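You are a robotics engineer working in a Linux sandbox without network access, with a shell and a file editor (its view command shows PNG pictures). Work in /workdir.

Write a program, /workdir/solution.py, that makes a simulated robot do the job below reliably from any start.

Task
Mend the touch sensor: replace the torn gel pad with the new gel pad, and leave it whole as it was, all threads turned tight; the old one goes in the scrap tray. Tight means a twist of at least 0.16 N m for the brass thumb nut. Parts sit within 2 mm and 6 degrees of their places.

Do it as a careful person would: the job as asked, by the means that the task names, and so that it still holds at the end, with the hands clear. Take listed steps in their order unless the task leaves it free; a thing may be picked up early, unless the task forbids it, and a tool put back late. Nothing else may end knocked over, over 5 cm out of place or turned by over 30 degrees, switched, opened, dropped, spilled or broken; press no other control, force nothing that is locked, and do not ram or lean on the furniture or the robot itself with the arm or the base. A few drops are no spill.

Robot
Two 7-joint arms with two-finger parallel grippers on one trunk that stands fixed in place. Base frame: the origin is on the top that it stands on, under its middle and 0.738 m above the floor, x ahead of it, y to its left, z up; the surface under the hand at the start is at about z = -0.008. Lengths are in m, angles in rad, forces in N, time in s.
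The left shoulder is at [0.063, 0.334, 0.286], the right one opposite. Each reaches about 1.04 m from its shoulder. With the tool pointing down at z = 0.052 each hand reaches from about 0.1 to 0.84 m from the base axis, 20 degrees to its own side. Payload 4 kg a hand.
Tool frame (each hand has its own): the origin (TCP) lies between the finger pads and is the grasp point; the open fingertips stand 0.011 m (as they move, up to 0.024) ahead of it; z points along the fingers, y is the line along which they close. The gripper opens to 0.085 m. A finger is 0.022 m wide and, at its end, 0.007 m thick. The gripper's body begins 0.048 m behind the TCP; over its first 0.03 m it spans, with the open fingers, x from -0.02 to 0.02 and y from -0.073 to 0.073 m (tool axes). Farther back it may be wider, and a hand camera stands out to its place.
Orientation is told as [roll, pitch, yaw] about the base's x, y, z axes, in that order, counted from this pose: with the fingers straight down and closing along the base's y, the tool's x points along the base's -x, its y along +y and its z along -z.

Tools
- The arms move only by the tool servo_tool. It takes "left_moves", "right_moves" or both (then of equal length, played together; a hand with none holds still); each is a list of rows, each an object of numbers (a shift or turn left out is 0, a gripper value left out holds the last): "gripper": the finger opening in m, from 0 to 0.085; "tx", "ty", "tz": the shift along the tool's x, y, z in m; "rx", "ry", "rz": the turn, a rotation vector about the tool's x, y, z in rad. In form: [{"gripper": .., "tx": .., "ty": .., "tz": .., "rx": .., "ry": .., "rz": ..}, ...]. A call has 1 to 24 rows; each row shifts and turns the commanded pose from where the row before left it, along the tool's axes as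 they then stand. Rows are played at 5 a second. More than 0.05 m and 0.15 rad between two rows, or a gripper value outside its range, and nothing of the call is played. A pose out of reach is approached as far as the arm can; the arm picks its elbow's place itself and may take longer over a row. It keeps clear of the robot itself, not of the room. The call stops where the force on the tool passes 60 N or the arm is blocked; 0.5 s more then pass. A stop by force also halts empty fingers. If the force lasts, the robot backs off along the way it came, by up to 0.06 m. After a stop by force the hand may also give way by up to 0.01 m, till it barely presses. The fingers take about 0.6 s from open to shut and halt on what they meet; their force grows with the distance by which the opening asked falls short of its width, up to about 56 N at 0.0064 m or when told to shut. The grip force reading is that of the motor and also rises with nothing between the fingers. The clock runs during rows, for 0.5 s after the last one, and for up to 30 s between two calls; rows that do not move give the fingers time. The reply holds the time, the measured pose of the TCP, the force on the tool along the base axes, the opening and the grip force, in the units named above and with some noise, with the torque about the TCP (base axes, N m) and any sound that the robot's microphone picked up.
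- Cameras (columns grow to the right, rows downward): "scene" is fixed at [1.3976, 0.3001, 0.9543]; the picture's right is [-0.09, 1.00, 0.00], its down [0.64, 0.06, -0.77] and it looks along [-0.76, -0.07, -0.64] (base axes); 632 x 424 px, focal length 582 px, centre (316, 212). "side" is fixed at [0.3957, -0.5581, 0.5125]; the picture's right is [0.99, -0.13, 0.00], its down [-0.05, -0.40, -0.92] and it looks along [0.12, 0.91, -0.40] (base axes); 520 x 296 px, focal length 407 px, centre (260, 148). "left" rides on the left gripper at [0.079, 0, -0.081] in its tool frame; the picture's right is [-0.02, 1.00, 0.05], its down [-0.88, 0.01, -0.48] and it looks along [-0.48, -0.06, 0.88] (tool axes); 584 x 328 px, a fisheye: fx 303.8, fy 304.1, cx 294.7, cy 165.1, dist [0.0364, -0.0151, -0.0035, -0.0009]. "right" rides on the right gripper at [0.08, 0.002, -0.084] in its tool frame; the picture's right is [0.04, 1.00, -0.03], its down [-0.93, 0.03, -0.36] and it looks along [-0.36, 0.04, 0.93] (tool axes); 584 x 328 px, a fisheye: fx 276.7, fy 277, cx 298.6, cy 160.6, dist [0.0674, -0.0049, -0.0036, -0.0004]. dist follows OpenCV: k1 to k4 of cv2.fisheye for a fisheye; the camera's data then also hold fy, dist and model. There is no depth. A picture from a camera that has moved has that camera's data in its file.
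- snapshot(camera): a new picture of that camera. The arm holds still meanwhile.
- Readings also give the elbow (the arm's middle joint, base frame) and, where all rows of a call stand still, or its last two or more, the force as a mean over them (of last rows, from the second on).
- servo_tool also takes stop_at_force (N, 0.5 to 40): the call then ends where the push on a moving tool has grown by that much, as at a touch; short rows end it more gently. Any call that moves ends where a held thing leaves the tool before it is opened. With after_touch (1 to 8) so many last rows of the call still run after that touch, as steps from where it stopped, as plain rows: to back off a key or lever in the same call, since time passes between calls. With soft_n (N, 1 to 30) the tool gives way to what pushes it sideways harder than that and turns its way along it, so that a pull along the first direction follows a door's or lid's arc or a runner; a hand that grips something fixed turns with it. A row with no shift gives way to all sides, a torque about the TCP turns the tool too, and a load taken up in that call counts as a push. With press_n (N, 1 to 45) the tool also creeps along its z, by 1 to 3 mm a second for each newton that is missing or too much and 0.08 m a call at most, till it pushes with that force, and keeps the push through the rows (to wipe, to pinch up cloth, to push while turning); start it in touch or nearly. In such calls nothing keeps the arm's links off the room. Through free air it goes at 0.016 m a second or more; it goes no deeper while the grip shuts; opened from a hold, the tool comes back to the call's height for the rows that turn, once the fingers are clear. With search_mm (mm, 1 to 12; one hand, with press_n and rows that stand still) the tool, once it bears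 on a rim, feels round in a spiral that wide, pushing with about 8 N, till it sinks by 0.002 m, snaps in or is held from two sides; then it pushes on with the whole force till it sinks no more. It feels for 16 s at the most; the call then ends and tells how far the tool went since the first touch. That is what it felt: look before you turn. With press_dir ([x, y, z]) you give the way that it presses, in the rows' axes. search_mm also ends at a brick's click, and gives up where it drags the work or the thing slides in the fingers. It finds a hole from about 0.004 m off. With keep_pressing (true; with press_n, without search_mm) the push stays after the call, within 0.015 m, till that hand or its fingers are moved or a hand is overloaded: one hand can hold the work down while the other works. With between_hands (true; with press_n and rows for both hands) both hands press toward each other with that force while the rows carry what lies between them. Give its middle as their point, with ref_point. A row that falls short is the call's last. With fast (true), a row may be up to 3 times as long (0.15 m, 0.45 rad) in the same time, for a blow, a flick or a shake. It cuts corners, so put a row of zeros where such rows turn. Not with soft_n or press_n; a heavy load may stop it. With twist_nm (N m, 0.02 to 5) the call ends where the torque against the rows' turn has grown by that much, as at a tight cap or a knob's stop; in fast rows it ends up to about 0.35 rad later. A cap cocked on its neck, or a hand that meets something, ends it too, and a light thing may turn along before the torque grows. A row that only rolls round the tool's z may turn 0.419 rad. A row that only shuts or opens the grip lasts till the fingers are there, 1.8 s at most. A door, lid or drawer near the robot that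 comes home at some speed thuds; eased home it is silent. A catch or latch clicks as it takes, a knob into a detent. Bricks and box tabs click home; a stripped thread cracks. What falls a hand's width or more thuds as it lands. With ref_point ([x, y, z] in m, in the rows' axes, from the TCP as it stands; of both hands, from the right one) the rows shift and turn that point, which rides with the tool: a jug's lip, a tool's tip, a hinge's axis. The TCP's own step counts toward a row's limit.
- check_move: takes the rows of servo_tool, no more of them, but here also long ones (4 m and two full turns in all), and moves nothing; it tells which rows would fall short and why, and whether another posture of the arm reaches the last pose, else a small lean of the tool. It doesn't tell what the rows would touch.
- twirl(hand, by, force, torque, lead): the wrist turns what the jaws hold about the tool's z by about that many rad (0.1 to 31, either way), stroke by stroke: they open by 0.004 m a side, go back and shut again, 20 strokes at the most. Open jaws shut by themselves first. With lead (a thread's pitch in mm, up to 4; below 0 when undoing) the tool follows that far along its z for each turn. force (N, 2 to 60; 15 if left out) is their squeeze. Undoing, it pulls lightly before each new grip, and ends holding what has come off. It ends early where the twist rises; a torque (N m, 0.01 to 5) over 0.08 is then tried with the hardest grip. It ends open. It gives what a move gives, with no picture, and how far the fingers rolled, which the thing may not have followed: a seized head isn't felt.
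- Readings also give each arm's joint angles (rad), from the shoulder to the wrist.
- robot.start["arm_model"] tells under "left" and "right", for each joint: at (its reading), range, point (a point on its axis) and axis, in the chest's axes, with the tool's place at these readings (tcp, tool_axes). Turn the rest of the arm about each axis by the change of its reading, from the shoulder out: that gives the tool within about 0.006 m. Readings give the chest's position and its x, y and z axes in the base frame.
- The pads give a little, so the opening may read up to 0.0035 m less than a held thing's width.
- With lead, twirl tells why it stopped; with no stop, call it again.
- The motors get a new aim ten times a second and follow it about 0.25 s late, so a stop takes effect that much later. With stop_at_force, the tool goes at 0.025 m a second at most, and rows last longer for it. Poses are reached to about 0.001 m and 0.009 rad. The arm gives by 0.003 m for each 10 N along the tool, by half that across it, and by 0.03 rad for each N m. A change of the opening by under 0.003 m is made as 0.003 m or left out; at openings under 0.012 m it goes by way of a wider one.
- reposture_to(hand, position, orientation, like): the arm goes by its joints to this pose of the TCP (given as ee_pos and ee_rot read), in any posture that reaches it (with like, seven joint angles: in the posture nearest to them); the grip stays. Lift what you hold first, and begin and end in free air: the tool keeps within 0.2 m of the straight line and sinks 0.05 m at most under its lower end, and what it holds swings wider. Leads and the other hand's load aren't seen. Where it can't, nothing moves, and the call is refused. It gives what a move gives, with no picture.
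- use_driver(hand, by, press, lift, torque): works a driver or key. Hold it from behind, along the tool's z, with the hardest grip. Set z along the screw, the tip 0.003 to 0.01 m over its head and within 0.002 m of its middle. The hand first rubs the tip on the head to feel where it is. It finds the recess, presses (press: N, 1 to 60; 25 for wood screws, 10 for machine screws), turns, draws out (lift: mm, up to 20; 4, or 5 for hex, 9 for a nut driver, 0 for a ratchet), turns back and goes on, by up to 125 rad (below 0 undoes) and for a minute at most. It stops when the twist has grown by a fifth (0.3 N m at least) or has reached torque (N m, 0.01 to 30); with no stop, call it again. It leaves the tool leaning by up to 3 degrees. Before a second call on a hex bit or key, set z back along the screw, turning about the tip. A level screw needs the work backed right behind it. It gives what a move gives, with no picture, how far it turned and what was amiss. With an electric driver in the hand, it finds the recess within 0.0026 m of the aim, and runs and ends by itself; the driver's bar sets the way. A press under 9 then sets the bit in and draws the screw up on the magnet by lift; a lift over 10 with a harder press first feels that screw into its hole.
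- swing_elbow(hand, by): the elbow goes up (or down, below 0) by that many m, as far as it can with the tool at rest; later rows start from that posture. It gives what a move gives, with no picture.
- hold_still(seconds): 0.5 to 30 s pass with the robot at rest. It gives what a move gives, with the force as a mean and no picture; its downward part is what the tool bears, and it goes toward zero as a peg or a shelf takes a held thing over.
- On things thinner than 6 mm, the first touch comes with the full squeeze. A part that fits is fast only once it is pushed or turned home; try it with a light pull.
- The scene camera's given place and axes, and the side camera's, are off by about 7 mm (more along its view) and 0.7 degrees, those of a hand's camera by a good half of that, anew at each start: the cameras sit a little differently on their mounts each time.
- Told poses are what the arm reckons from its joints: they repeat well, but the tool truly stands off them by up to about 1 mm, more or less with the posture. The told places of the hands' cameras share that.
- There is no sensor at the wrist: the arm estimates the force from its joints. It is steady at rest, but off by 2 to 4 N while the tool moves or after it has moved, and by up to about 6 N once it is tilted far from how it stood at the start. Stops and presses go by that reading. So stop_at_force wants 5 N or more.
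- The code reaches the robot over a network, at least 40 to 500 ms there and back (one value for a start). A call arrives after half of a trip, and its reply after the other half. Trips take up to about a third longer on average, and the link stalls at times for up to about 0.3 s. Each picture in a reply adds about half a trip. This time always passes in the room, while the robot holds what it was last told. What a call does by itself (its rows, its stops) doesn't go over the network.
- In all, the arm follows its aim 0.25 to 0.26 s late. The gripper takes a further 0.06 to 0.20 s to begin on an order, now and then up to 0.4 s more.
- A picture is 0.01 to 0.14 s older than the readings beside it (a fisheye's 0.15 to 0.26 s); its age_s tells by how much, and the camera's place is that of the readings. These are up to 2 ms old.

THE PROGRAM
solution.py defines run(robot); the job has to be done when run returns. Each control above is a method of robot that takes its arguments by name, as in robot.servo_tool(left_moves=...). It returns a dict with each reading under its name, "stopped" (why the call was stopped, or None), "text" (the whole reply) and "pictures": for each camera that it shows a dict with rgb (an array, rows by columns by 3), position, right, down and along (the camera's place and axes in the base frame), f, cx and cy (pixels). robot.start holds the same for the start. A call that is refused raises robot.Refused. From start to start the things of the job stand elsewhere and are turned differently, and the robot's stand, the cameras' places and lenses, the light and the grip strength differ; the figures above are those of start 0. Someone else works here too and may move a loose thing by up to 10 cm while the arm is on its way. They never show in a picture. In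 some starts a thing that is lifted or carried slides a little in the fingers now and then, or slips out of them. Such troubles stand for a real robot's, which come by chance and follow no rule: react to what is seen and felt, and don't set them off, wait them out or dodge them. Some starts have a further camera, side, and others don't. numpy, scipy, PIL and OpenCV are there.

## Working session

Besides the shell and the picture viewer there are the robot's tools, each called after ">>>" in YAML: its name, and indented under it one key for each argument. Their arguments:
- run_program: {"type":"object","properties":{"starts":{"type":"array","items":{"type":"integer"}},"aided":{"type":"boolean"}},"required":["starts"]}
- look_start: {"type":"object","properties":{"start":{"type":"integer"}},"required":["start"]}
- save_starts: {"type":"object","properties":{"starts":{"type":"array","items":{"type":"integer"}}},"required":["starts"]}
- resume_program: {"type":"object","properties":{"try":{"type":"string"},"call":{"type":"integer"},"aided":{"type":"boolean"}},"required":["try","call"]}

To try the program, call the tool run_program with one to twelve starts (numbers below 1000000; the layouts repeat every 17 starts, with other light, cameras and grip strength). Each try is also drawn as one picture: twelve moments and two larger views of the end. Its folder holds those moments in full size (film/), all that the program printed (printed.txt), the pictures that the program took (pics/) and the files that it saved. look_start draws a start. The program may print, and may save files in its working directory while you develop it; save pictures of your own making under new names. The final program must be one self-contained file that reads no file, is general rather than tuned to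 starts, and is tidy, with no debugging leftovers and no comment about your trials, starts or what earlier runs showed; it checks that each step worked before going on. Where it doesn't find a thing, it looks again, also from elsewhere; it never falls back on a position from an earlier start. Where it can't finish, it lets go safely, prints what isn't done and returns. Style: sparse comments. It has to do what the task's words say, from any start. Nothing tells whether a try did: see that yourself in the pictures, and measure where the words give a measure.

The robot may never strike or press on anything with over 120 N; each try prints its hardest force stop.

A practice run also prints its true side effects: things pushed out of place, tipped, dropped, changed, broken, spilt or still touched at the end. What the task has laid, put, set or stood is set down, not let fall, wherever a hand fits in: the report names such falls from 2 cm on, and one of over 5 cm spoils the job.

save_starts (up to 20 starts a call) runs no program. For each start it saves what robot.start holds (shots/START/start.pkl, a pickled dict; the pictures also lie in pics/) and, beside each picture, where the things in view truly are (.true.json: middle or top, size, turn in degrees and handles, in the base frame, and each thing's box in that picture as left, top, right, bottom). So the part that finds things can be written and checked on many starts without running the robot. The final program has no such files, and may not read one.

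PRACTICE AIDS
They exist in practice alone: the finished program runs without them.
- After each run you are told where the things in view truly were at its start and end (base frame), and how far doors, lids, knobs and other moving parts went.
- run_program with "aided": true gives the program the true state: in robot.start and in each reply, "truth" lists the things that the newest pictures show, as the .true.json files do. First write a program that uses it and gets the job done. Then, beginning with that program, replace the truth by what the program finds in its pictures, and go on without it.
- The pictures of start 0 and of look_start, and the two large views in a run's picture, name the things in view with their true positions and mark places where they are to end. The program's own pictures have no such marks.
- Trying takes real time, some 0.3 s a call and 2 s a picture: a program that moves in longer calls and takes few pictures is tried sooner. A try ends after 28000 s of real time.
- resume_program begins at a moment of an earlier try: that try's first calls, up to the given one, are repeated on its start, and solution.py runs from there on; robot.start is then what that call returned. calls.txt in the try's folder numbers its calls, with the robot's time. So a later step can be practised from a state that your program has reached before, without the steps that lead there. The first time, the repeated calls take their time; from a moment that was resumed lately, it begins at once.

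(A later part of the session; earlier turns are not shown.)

```bash
cd /workdir; wc -l src/*; cat src/a_geom.py src/b_view.py src/c_shapes.py
```

```text
  154 src/a_geom.py
   72 src/b_view.py
  145 src/c_shapes.py
   99 src/d_fit.py
  191 src/e_find.py
  195 src/f_arm.py
  357 src/g_bench.py
  298 src/h_job.py
 1511 total
"""Replace the gel pad of the touch sensor."""
import itertools
from collections import namedtuple

import cv2
import numpy as np
from scipy import ndimage
from scipy.spatial.transform import Rotation

MM = 0.001
UP = np.array([0.0, 0.0, 1.0])
FINGERS_DOWN = np.diag([-1.0, 1.0, -1.0, 1.0])


class Trouble(Exception):
    """A step went wrong, and may be tried again."""


class Lost(Exception):
    """The job cannot go on."""


# ---------------------------------------------------------------- geometry

def frame(position=(0, 0, 0), turn=(0, 0, 0)):
    T = np.eye(4)
    T[:3, :3] = Rotation.from_rotvec(turn).as_matrix()
    T[:3, 3] = position
    return T


def level(position, yaw=0.0):
    return frame(position, (0, 0, yaw))


def tool(position, yaw, lean=0.0, slant=0.0):
    """Fingers down, leaning about the line along which they close; that line may slant."""
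    return level(position, yaw) @ frame(turn=(slant, 0, 0)) @ frame(turn=(0, lean, 0)) @ FINGERS_DOWN


def between(A, B, share):
    T = A @ frame(turn=turn_of(inv(A) @ B) * share)
    T[:3, 3] += (B - A)[:3, 3] * share
    return T


def raised(T, dz):
    return frame((0, 0, dz)) @ T


def at_height(T, z):
    return raised(T, z - T[2, 3])


def inv(T):
    return np.linalg.inv(T)


def apply(T, points):
    return np.asarray(points) @ T[:3, :3].T + T[:3, 3]


def turn_of(T):
    return Rotation.from_matrix(T[:3, :3]).as_rotvec()


def yaw_of(T):
    """Heading, read off the y axis so that it holds for a pitched tool too."""
    return np.arctan2(-T[0, 1], T[1, 1])


def tilt_of(T):
    return np.arccos(np.clip(T[2, 2], -1, 1))


def lean_of(T):
    return np.arctan2(T[2, 0], -T[2, 2])


def slant_of(T):
    return np.arcsin(np.clip(T[2, 1], -1, 1))


def all_round(count):
    return np.arange(count) * 2 * np.pi / count


def wrap(angle, period=2 * np.pi):
    return (angle + period / 2) % period - period / 2


def norm(v):
    return np.linalg.norm(v, axis=-1)


def apart(A, B):
    return norm(A[:2, 3] - B[:2, 3])


def cheapest(options):
    """The items of (cost, item) pairs, by rising cost."""
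    return [item for _, item in sorted(options, key=lambda option: option[0])]


def box(half_x, half_y, z0, z1, x=0.0, y=0.0):
    return np.array([[x - half_x, y - half_y, z0], [x + half_x, y + half_y, z1]])


def corners(b):
    return np.array(list(itertools.product(*b.T)))


def lattice(b, step):
    axes = [np.linspace(lo, hi, int((hi - lo) / step) + 2) for lo, hi in b.T]
    return np.stack(np.meshgrid(*axes), -1).reshape(-1, 3)


def square_grid(centre, radius, cell):
    count = int(radius / cell)
    axis = np.arange(-count, count + 1) * cell
    return centre + np.stack(np.meshgrid(axis, axis, [0]), -1)[:, :, 0]


def grown(solids, margin):
    return [(T, b + np.outer([-1, 1], np.ones(3) * margin)) for T, b in solids]


def crossing(starts, ends, solid):
    """The fractions of their way at which lines enter and leave a (pose, box) solid."""
    back, b = inv(solid[0]), solid[1]
    start = apply(back, starts)
    way = apply(back, ends) - start
    way[np.abs(way) < 1e-9] = 1e-9
    t0, t1 = (b[0] - start) / way, (b[1] - start) / way
    return np.maximum(np.minimum(t0, t1).max(-1), 0), np.minimum(np.maximum(t0, t1).min(-1), 1)


def behind(points, eye, solids):
    hidden, length = np.zeros(points.shape[:-1], bool), norm(points - eye)
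    for solid in solids:
        enter, leave = crossing(eye, points, solid)
        hidden |= (leave - enter) * length > 0.3 * MM
    return hidden


def tops(points, solids):
    """The height of the highest solid over or under each point."""
    top, flat = np.full(points.shape[:-1], -1.0), points * [1, 1, 0]
    for solid in solids:
        enter, leave = crossing(flat + UP, flat - UP, solid)
        top = np.where(leave > enter, np.maximum(top, 1 - 2 * enter), top)
    return top


# ---------------------------------------------------------------- cameras

def tip_reach(gap):
    """How far the fingertips stand ahead of the TCP at this opening."""
    return 0.0112 + 0.05715 * (np.sqrt(1 - (gap / 0.1143 - 0.096) ** 2) - 0.7627)


def hand_boxes(gap):
    tip, half = tip_reach(gap), gap / 2
    boxes = [box(0.022, 0.066 + gap / 10, -0.08, -0.04)]
    for side in (-1, 1):
        boxes += [box(0.012, 0.005, tip - 0.012, tip, y=side * (half + 0.0045)),
                  box(0.013, 0.009, tip - 0.036, tip - 0.012, y=side * (half + 0.0085)),
                  box(0.02, 0.021, -0.04, tip - 0.036, y=side * (half + 0.019))]
    return boxes


class View:
    """A picture with its camera. A hand camera shares its arm's mount correction."""

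    def __init__(self, picture, arm=None):
        self.rgb = np.asarray(picture["rgb"], np.float32)
        self.told = frame(picture["position"])
        axes = np.column_stack([picture[k] for k in ("right", "down", "along")])
        self.told[:3, :3] = Rotation.from_matrix(axes).as_matrix()
        self.focal = np.array([picture["f"], picture.get("fy", picture["f"])])
        self.centre = np.array([picture["cx"], picture["cy"]])
        self.dist = picture["dist"] if picture.get("model") == "fisheye" else None
        self.fix = arm.fix if arm else np.eye(4)
        self.hand = [(arm.pose, b) for b in hand_boxes(arm.gap)] if arm else []

    @property
    def pose(self):
        return self.told @ self.fix

    @property
    def eye(self):
        return self.pose[:3, 3]

    def bend(self, angle):
        return angle * np.polyval([*self.dist[::-1], 1], angle ** 2)

    def project(self, points):
        p = apply(inv(self.pose), points)
        if self.dist is None:
            gain = 1 / np.maximum(p[..., 2], 1e-3)
        else:
            r = np.hypot(p[..., 0], p[..., 1]) + 1e-12
            gain = self.bend(np.minimum(np.arctan2(r, p[..., 2]), 1.4)) / r
        return p[..., :2] * gain[..., None] * self.focal + self.centre

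    def on_plane(self, pixel, z):
        xy = (np.asarray(pixel, float) - self.centre) / self.focal
        if self.dist is not None:
            angles = np.linspace(0, 1.4, 600)
            r = norm(xy)[..., None] + 1e-12
            xy = xy / r * np.tan(np.interp(r, self.bend(angles), angles))
        ray = np.concatenate([xy, np.ones_like(xy[..., :1])], -1) @ self.pose[:3, :3].T
        return self.eye + ray * (z - self.eye[2]) / np.minimum(ray[..., 2:], -1e-3)

    def covers(self, pixels, margin=2):
        size = np.array(self.rgb.shape[1::-1])
        return ((pixels >= margin) & (pixels <= size - 1 - margin)).all(-1)

    def sees(self, points, solids=()):
        return self.covers(self.project(points)) & ~behind(points, self.eye, [*solids, *self.hand])


def sample(image, pixels):
    return ndimage.map_coordinates(image, [pixels[..., 1], pixels[..., 0]], order=1, mode="nearest")


# ---------------------------------------------------------------- part models

def rectangle(half_x, half_y, z, corner=1.0, side=1, hole=False):
    """Edge samples: the place, and the normals of the two faces that meet there."""
    rows = []
    for axis, sign in itertools.product((0, 1), (-1, 1)):
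        across, along = (half_x, half_y)[axis], (half_y, half_x)[axis] - corner - 1
        for t in np.linspace(-along, along, int(along / 1.8) + 2):
            place, normal = [t, t, z], [0, 0, 0]
            place[axis], normal[axis] = sign * across, -sign if hole else sign
            rows.append([*place, *normal, 0, 0, side])
    return rows


def circle(radius, z, x=0.0, y=0.0, side=1, hole=False):
    out = -1 if hole else 1
    angles = all_round(32 if radius > 8 else 12)
    return [[x + radius * c, y + radius * s, z, out * c, out * s, 0, 0, 0, side]
            for c, s in zip(np.cos(angles), np.sin(angles))]


def mirrored(*places):
    return [[sx * x, sy * y, z] for x, y, z in places for sx in (-1, 1) for sy in (-1, 1)]


def uprights(x, y, *heights):
    return [[*p, np.sign(p[0]), 0, 0, 0, np.sign(p[1]), 0] for z in heights for p in mirrored((x, y, z))]


def barrel(radius, *heights):
    """Edge samples between the narrow facets of a round wall."""
    def out(angle):
        return np.array([np.cos(angle), np.sin(angle), 0])

    return [[*radius * out(a) + z * UP, *out(a - np.pi / 24), *out(a + np.pi / 24)] for a in all_round(24) for z in heights]


def windowed(colour, thickness, half_x, half_y, seat):
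    end, bar = 25 + half_x / 2, 13 + half_y / 2
    return dict(
        colour=colour, size=(100, 52, thickness), tips=1.3, seat=seat, proud=6.5, tilts=(0.22, 0.6, 1.0),
        edges=rectangle(50.2, 26.2, thickness + 0.2, 4) + rectangle(half_x, half_y, thickness, hole=True)
        + circle(3.3, thickness, 40, hole=True) + circle(3.3, thickness, -40, hole=True),
        face=mirrored((44, 16, thickness), (30, 18, thickness), (30, 6, thickness), (18, 22, thickness)),
        boxes=[box(50 - end, 26, 0, thickness, x=s * end) for s in (-1, 1)]
        + [box(half_x, 26 - bar, 0, thickness, y=s * bar) for s in (-1, 1)],
        grips=[(0, 0, 0, 52, 0), (25, 0, 0, 52, 3), (-25, 0, 0, 52, 3)]
        + [(s * end, 0, 90, 50 - half_x, 7) for s in (-1, 1)] + [(0, s * bar, 0, 26 - half_y, 7) for s in (-1, 1)])


# In mm at scale 1, from the middle of each part's foot.
#   tips: height of the fingertips in the grip     grips: x, y, heading in degrees, width, cost
#   seat: height of the foot in the whole sensor   proud: any higher over its seat, and it has caught
#   tilts: angles at which it may lie after a fall
STUD_X, STUD_TOP = 40, 81
DRAWINGS = {
    "base": dict(
        colour="pale", size=(160, 110, 57),
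        edges=sum((circle(4.15, 10.9, x, y) for x, y, _ in mirrored((71.2, 46.2, 0))), rectangle(80.2, 55.4, 7.9)),
        face=mirrored((72, 25, 8), (72, 8, 8), (50, 47, 8), (20, 47, 8)),
        boxes=[box(80, 55, 0, 8), box(59.4, 35.4, 8, 47), box(56, 32, 47, 57),
               box(3, 3, 57, STUD_TOP, STUD_X), box(3, 3, 57, STUD_TOP, -STUD_X)]),
    "hood": dict(
        colour="orange", size=(118.8, 70.8, 68), tips=50.5, seat=48, proud=7, tilts=(0.22, 0.6, 1.0),
        edges=rectangle(59.2, 35, 48) + rectangle(59.6, 35.4, 0.3, side=-1),
        face=mirrored((48, 24, 48), (48, 8, 48), (30, 26, 48)),
        boxes=[box(59.2, 35, 0, 48), box(25, 8, 48, 68)],
        grips=[(0, 0, 0, 16, 0)]),
    "nut": dict(
        colour="brass", size=(22, 22, 15), tips=2, seat=74, proud=8.2, tilts=(0.35, np.pi / 2, np.pi),
        edges=circle(10.9, 15.3) + 2 * circle(3.1, 15.2, hole=True)
        + barrel(11.2, *np.linspace(5.5, 13.5, 8)) + circle(10.9, 4, side=-1)
        + barrel(7, 1, 2, 3) + circle(7, 0, side=-1) + 2 * circle(3.1, 0, side=-1, hole=True),
        face=mirrored((7, 2.5, 11), (2.5, 7, 11)),
        boxes=[box(9.5, 5.5, 4, 15), box(5.5, 9.5, 4, 15), box(5, 5, 0, 4)],
        grips=[(0, 0, heading, 22, 0) for heading in range(0, 180, 30)]),
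    "plate": windowed("metal", 8, 18.5, 13.5, 66),
    "ring": windowed("green", 9, 22.3, 17.3, 57),
    "pad": dict(
        colour="pale", size=(44, 34, 24), tips=4.8, seat=53.5, proud=1.5,
        tilts=(0.45, 0.9, np.pi / 2, 1.94, 2.35, 2.75, np.pi),
        edges=rectangle(22.15, 17.25, 12) + rectangle(22.1, 17.1, 0, side=-1) + uprights(22.1, 17.1, 3, 5, 7, 9),
        face=mirrored((12, 8, 22), (7, 8, 22), (2, 8, 22)),
        boxes=[box(22, 17, 0, 12), box(17.5, 12.5, 12, 24)],
        grips=[(0, 0, 0, 34, 0), (0, 0, 90, 44, 4)]),
}
Grasp = namedtuple("Grasp", "cost width pose")


class Part:
    def __init__(self, name, kind):
        self.name, self.kind, self.drawing = name, kind, DRAWINGS[kind]
        self.colour = self.drawing["colour"]
        self.pose = self.seat = None
        self.strayed = self.fastened = False
        self.resize(1.0)

    def resize(self, scale):
        self.scale = scale
        points, self.walls, self.caps = np.hsplit(np.array(self.drawing["edges"], float), 3)
        self.points, self.tangents = points * scale * MM, np.cross(self.caps, self.walls)
        self.tangents /= norm(self.tangents)[:, None]
        self.sharp = (self.walls * self.caps).sum(1) < 0.5
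        for key in ("size", "face", "boxes", "tips", "proud"):
            setattr(self, key, np.array(self.drawing.get(key, 0)) * scale * MM)
        self.middle = self.size * UP / 2
        self.body = np.vstack([lattice(b, self.size[0] / 8) for b in self.boxes])

    @property
    def seated(self):
        off = inv(self.seat) @ self.pose
        askew = 0 if self.kind == "nut" else abs(wrap(yaw_of(off), np.pi))
        return max(norm(off[:2, 3]), abs(off[2, 3])) < 1.5 * MM and max(askew, tilt_of(off)) < 0.06

    @property
    def on_stud(self):
        return self.kind == "nut" and apart(self.pose, self.seat) < 2.5 * MM and tilt_of(self.pose) < 0.3

    @property
    def toppled(self):
        return self.kind in ("nut", "pad") and tilt_of(self.pose) > 0.8

    def solids(self, pose=None):
        return [(self.pose if pose is None else pose, b) for b in self.boxes]

    def postures(self):
        """Ways in which it may lie on a level spot, upright first."""
        axes = np.eye(3)[1:2] if self.kind == "nut" else np.eye(3)[:2]
        poses = [frame(turn=axis * tilt) @ frame(-self.middle) for axis in axes for tilt in self.drawing["tilts"]]
        return [np.eye(4), *(raised(T, -apply(T, self.body)[:, 2].min()) for T in poses)]

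    def grasps(self):
        """The ways to take it as it lies, with the tool's pose in the part's frame."""
        unit = self.scale * MM
        for (x, y, heading, width, cost), back in itertools.product(self.drawing["grips"], (0, 180)):
            yaw, width = np.radians(heading + back), width * unit
            if self.toppled:
                places = [(100 * (6 * MM - depth), tool(self.boxes[0].mean(0), yaw, lean) @ frame(UP * depth))
                          for lean in all_round(24) for depth in (6 * MM, MM, -5 * MM)]
            else:
                places = [(1200 * rise, tool((x * unit, y * unit, self.tips + rise + 0.011 * abs(lean)), yaw, lean))
                          for lean in ([0] if self.on_stud else (0, 0.2, -0.2, 0.4, -0.4, 0.6)) for rise in (0, 2.5 * MM)]
            yield from (Grasp(cost + extra, width, tips @ frame(-UP * tip_reach(width))) for extra, tips in places)
```

```bash
cd /workdir; cat src/d_fit.py src/e_find.py
```

```text
# ---------------------------------------------------------------- fitting the models to pictures

def colours_at(view, pixels):
    return np.stack([sample(view.rgb[..., c], pixels) for c in range(3)], -1)


def rim_seen(eye, part, pose):
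    """The edge samples that the part itself does not hide."""
    points = apply(pose, part.points)
    to_eye = (eye - points) @ pose[:3, :3]
    wall, cap, along = ((to_eye * axis).sum(1) / norm(to_eye) for axis in (part.walls, part.caps, part.tangents))
    shown = (wall * cap < 0) | (part.sharp & (np.minimum(wall, cap) >= 0))
    return np.flatnonzero(shown & (abs(along) < 0.85) & ~behind(points, eye, part.solids(pose)))


def outline(view, part, pose, others=()):
    """The edge samples that the view shows: their indices, pixels and normals."""
    index, R = rim_seen(view.eye, part, pose), pose[:3, :3]
    index = index[view.sees(apply(pose, part.points[index]), others)]
    points = apply(pose, part.points[index])
    pixels = view.project(points)
    along = view.project(points + part.tangents[index] @ R.T * 0.2 * MM) - pixels
    normals = np.column_stack([-along[:, 1], along[:, 0]]) / (norm(along)[:, None] + 1e-9)
    return index, pixels, normals


def match_edges(view, part, pose, reach, others=()):
    """For each visible sample, the colour step across it that lies within reach (in pixels)."""
    index, pixels, normals = outline(view, part, pose, others)
    steps = np.arange(-reach - 1.5, reach + 1.51, 0.5)
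    along = normals[:, ::-1] * [1, -1]
    line = pixels[:, None] + steps[:, None] * normals[:, None]
    profile = np.mean([colours_at(view, line + k * along[:, None]) for k in (-1, 0, 1)], 0)
    slope = norm(profile[:, 2:] - profile[:, :-2])
    before, here, after = slope[:, :-2], slope[:, 1:-1], slope[:, 2:]
    steps = steps[2:-2]
    peaks = np.where((here >= before) & (here > after) & (here > 5), here / (here + 25), 0)
    best = (np.arange(len(index)), (peaks * np.exp(-(steps / reach) ** 2)).argmax(1))
    curve = np.minimum(before[best] - 2 * here[best] + after[best], -1e-6)
    offset = steps[best[1]] + np.clip(0.25 * (before[best] - after[best]) / curve, -0.5, 0.5)
    return index, pixels + offset[:, None] * normals, normals, peaks[best]


FLAT, FREE = (0, 1, 5), (0, 1, 2, 3, 4, 5)
SCALE, MOUNT = (6,), (7, 8, 9, 10, 11, 12)


def fit(sights, pose, free=FLAT, reaches=(5, 3, 2, 2)):
    """Refine a pose on sights of (view, part, the part's place in that pose, other solids).

    SCALE and MOUNT among the free values also adjust the parts' size and the camera's mount.
    """
    free = list(free)
    spread = np.array([0.01] * 3 + [0.15] * 3 + [0.05] + [0.005] * 3 + [0.01] * 3)[free]
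    fix, parts = sights[0][0].fix, {sight[1] for sight in sights}

    def placed(T, part, place):
        return T @ frame(np.array(place) * part.scale * MM)

    for reach in reaches:
        matches = [match_edges(v, p, placed(pose, p, place), reach, o) for v, p, place, o in sights]
        strength = np.concatenate([m[3] for m in matches])
        if np.count_nonzero(strength) < 8:
            break
        old_fix = fix.copy()

        def errors(x):
            fix[:] = old_fix @ frame(x[7:10], x[10:13])
            T = pose @ frame(x[:3], x[3:6]) @ np.diag([1 + x[6]] * 3 + [1])
            return np.concatenate([
                ((v.project(apply(placed(T, p, place), p.points[index])) - found) * normals).sum(1)
                for (v, p, place, _), (index, found, normals, _) in zip(sights, matches)])

        x = np.zeros(13)
        error = errors(x)
        J = np.column_stack([(errors(1e-5 * np.eye(13)[k]) - error) / 1e-5 for k in free])
        for soft in (0.6, 0.4, 0.25, 0.25):
            weight = strength / (1 + ((error + J @ x[free]) / (soft * reach)) ** 2)
            x[free] = -np.linalg.solve((J.T * weight) @ J + np.diag(spread ** -2), (J.T * weight) @ error)
        errors(x)
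        pose = pose @ frame(x[:3], x[3:6])
        if x[6]:
            for part in parts:
                part.resize(part.scale * (1 + x[6]))
    return pose


def fit_part(views, part, pose, others=(), **options):
    return fit([(view, part, (0, 0, 0), others) for view in views], pose, **options)


def agreement(view, part, pose, others=()):
    """The share of the part's outline that lies on edges of the picture."""
    index, found, _, strength = match_edges(view, part, pose, 2, others)
    off = norm(found - view.project(apply(pose, part.points[index])))
    good = np.clip(strength / 0.35, 0, 1) * np.clip(2 - off / 0.8, 0, 1)
    return good.sum() / max(len(index), 0.2 * part.sharp.sum())


# ---------------------------------------------------------------- finding things

def coloured(rgb, colour):
    hsv = cv2.cvtColor(np.float32(rgb).reshape(-1, 1, 3) / 255, cv2.COLOR_RGB2HSV)
    hue, saturation, value = np.moveaxis(hsv.reshape(np.shape(rgb)), -1, 0)
    if colour == "pale":
        return (saturation < 0.33) & (value > 0.28)
    if colour == "metal":
        return ~coloured(rgb, "green") & (saturation < 0.65) & (value > 0.28)
    low, high, least = {"orange": (10, 37, 0.55), "yellow": (34, 70, 0.55),
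                        "green": (105, 178, 0.25), "brass": (25, 66, 0.3)}[colour]
    match = (hue > low) & (hue < high) & (saturation > least) & (value > 0.1)
    return match | (value > 0.93) if colour == "brass" else match


def blobs(view, colour):
    mask = coloured(cv2.GaussianBlur(view.rgb, (0, 0), 0.8), colour).astype(np.uint8)
    mask = cv2.morphologyEx(mask, cv2.MORPH_OPEN, np.ones((3, 3)))
    contours, _ = cv2.findContours(mask, cv2.RETR_EXTERNAL, cv2.CHAIN_APPROX_NONE)
    return sorted((c for c in contours if cv2.contourArea(c) > 100), key=cv2.contourArea, reverse=True)


def hood_places(views):
    """Rough places of orange things of the hood's size, the likeliest first."""
    found = []
    for view in views:
        for blob in blobs(view, "orange"):
            place = view.on_plane(blob[:, 0].mean(0), 0.075)
            area = cv2.contourArea(blob) * (norm(place - view.eye) / view.focal[0]) ** 2
            if 0.003 < area < 0.018 and norm(place) < 1.0:
                around = place + lattice(box(0.015, 0.015, -0.01, 0.01), 0.01)
                votes = sum((coloured(colours_at(v, v.project(around)), "orange") & v.sees(around)).mean()
                            for v in views)
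                found.append((-votes * min(area, 0.007) ** 2, place))
    places = []
    for place in cheapest(found):
        if all(norm(place - other) > 0.07 for other in places):
            places.append(place)
    return places


def footprint(view, colour, foot, top, smallest, largest):
    """Pose and size of an upright coloured box that is wholly in view, or None."""
    for blob in blobs(view, colour):
        if not view.covers(blob[:, 0]).all():
            continue
        low, high = (cv2.convexHull(np.float32(view.on_plane(blob[:, 0], z)[:, :2] / MM)) for z in (foot, top))
        area, common = cv2.intersectConvexConvex(low, high)
        if area <= 0:
            continue
        centre, sides, degrees = cv2.minAreaRect(common)
        size = np.sort(sides)[::-1] * MM
        if (size > smallest).all() and (size < largest).all() and area > 0.85 * np.prod(sides):
            yaw = np.radians(degrees + (90 if sides[0] < sides[1] else 0))
            return level((centre[0] * MM, centre[1] * MM, foot), yaw), size
    return None


def edge_field(view, grid, others):
    """Edge directions, as doubled angles, of the picture laid flat on the grid."""
    pixels = np.float32(view.project(grid))
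    image = cv2.GaussianBlur(cv2.remap(view.rgb, pixels, None, cv2.INTER_LINEAR), (0, 0), 0.8)
    gradient = cv2.Sobel(image, -1, 1, 0) / 8 + 1j * cv2.Sobel(image, -1, 0, 1) / 8
    field = (gradient ** 2).sum(-1) / ((np.abs(gradient) ** 2).sum(-1) + 80)
    coarse = view.sees(grid[::3, ::3], others)
    seen = np.kron(coarse, np.ones((3, 3)))[:len(grid), :len(grid)] * view.covers(pixels, 4)
    return np.float32(field.real * seen), np.float32(field.imag * seen)


def search(view, part, spot, posture, radius, others, keep):
    """Turn and slide the part about a spot to where its outline meets the most edges; gives (cost, pose)."""
    yaws = all_round(2 * int(10 + 200 * part.size[0]))
    if abs(posture[2, 2]) > 0.999:
        yaws = yaws[:1 if part.kind == "nut" else len(yaws) // 2]
    guesses = [level(spot, yaw) @ posture for yaw in yaws]
    centre = apply(guesses[0], part.middle)
    cell = max(1.1 * norm(centre - view.eye) / view.focal[0], part.size[0] / 55)
    shifts = int(radius / cell)
    grid = square_grid(centre, radius + 1.2 * norm(part.size), cell)
    real, imaginary = edge_field(view, grid, others)
    span, found = 2 * shifts + 1, []
    for guess in guesses:
        points, R = apply(guess, part.points), guess[:3, :3]
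        index = rim_seen(view.eye, part, guess)
        index = index[::max(1, len(index) // 50)]
        if len(index) < 12:
            continue
        flat, ahead = (view.eye + (p - view.eye) * (centre[2] - view.eye[2]) / (p[:, 2:] - view.eye[2])
                       for p in (points[index], points[index] + part.tangents[index] @ R.T * MM))
        angles = 2 * np.arctan2(*(ahead - flat).T[1::-1]) + np.pi
        cells = np.clip(np.round((flat - grid[0, 0]) / cell).astype(int) - shifts, 0, len(grid) - span)
        score = np.zeros((span, span), np.float32)
        for (j, i, _), angle in zip(cells, np.float32(angles)):
            score += real[i:i + span, j:j + span] * np.cos(angle)
            score += imaginary[i:i + span, j:j + span] * np.sin(angle)
        for _ in range(max(2, keep // len(guesses))):
            _, peak, _, (j, i) = cv2.minMaxLoc(score)
            found.append((peak / len(index), frame(((j - shifts) * cell, (i - shifts) * cell, 0)) @ guess))
            cv2.circle(score, (j, i), 8, -99, -1)
    kept = []
    for peak, pose in sorted(found, key=lambda item: -item[0]):
        if sum(apart(pose, other) < 0.01 for _, other in kept) < 3 and looks_like(view, part, pose, others):
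            kept.append((-peak, pose))
            if len(kept) == keep:
                break
    return kept


def looks_like(view, part, pose, others=()):
    points = apply(pose, part.face)
    points = points[view.sees(points, others)]
    return len(points) > 2 and coloured(colours_at(view, view.project(points)), part.colour).mean() > 0.65


def shows_tear(view, pad, pose):
    points = apply(pose, lattice(box(10, 5, 24, 24), 1) * pad.scale * MM)
    grey = colours_at(view, view.project(points)).mean(-1)
    return np.percentile(grey, 6) < 0.65 * np.percentile(grey, 70)


def tray_solids(pose, size):
    x, y = size / 2
    walls = [b for s in (-1, 1) for b in (box(0.003, y, 0, 0.025, x=s * (x - 0.003)),
                                          box(x, 0.003, 0, 0.025, y=s * (y - 0.003)))]
    return [(pose, b) for b in (box(x, y, -0.004, -0.001), *walls)]


def tray_shown(view, pose, size, others):
    points = apply(pose, lattice(box(*size / 2 - 0.01, 0, 0), 0.008))
    points = points[view.sees(points, others + grown(view.hand, 0.004))]
    note("   tray shown", len(points), coloured(colours_at(view, view.project(points)), "yellow").mean())
    return len(points) > 10 and coloured(colours_at(view, view.project(points)), "yellow").mean() > 0.85


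def plain(view):
    """Pixels without an edge or a strong colour."""
    smooth = cv2.GaussianBlur(view.rgb, (0, 0), 1.5)
    light = np.log(smooth.mean(-1) + 30)
    slope = np.hypot(cv2.Sobel(light, -1, 1, 0), cv2.Sobel(light, -1, 0, 1)) / 8
    return (slope < 0.03) & (np.ptp(smooth, axis=-1) < 0.3 * smooth.max(-1) + 12)


class Table:
    """Where the bare table top is, as far as it is seen around the sensor."""

    CELL = 0.005

    def __init__(self, views, sensor, solids):
        self.grid = square_grid(sensor[:3, 3], 0.6, self.CELL)
        solids = grown(solids, 0.008)
        near = norm(self.grid - sensor[:3, 3]) < 0.15
        votes = np.zeros(self.grid.shape[:2])
        for view in views:
            pixels = view.project(self.grid)
            seen = view.sees(self.grid, solids + grown(view.hand, 0.004))
            grey = sample(cv2.GaussianBlur(view.rgb.mean(-1), (0, 0), 1.5), pixels)
            usual = np.median(grey[seen & near])
            even = seen & (sample(cv2.erode(np.float32(plain(view)), np.ones((3, 3))), pixels) > 0.5)
            patches, _ = ndimage.label(even & (grey < 2.2 * usual + 20))
            seeds = np.bincount(patches[near & (grey < 1.3 * usual)], minlength=1)
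            bare = np.isin(patches, 1 + np.flatnonzero(seeds[1:] > 20))
            votes += bare * 2.0 - seen
        covered = np.all([behind(self.grid, v.eye, grown(solids, 0.012)) for v in views], 0)
        pieces, _ = ndimage.label(ndimage.binary_opening((votes > 0) | covered, iterations=2))
        self.mask = pieces == pieces[len(pieces) // 2, len(pieces) // 2]
        specks, _ = ndimage.label(~self.mask)
        self.mask |= np.bincount(specks.ravel())[specks] < 25
        self.inside = ndimage.distance_transform_edt(self.mask) * self.CELL
        self.outside = ndimage.distance_transform_edt(~self.mask) * self.CELL
        # What is not bare table may rise like the leaflet does, which leans away from the sensor.
        crossed = self.read(1.0 * (self.inside < 0.02), np.linspace(sensor[:3, 3], self.grid, 60)).mean(0)
        depth = np.maximum(self.outside, crossed * norm(self.grid - sensor[:3, 3]) - 0.025)
        self.hazard = np.where(self.mask, -1, np.minimum(1.6 * (depth - 0.004), TALLEST))

    def read(self, layer, points):
        return sample(layer, (points - self.grid[0, 0]) / self.CELL)

    def patches(self, view, part, solids):
        """Pixels amid patches of the part's colour that stand out on the table, those nearest to its size first."""
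        pixels = view.project(self.grid)
        rgb, seen = colours_at(view, pixels), self.mask & view.sees(self.grid, solids + grown(view.hand, 0.004))
        usual = np.median(rgb[seen], 0) if seen.any() else 0
        labels, count = ndimage.label(seen & coloured(rgb, part.colour) & ((rgb - 1.4 * usual).max(-1) > 10))
        shares = np.bincount(labels.ravel()) * self.CELL ** 2 / np.prod(part.size[:2])
        return cheapest((abs(np.log(shares[k])), pixels[labels == k].mean(0))
                        for k in range(1, count + 1) if 0.15 < shares[k] < 5)


TALLEST = 0.29
```

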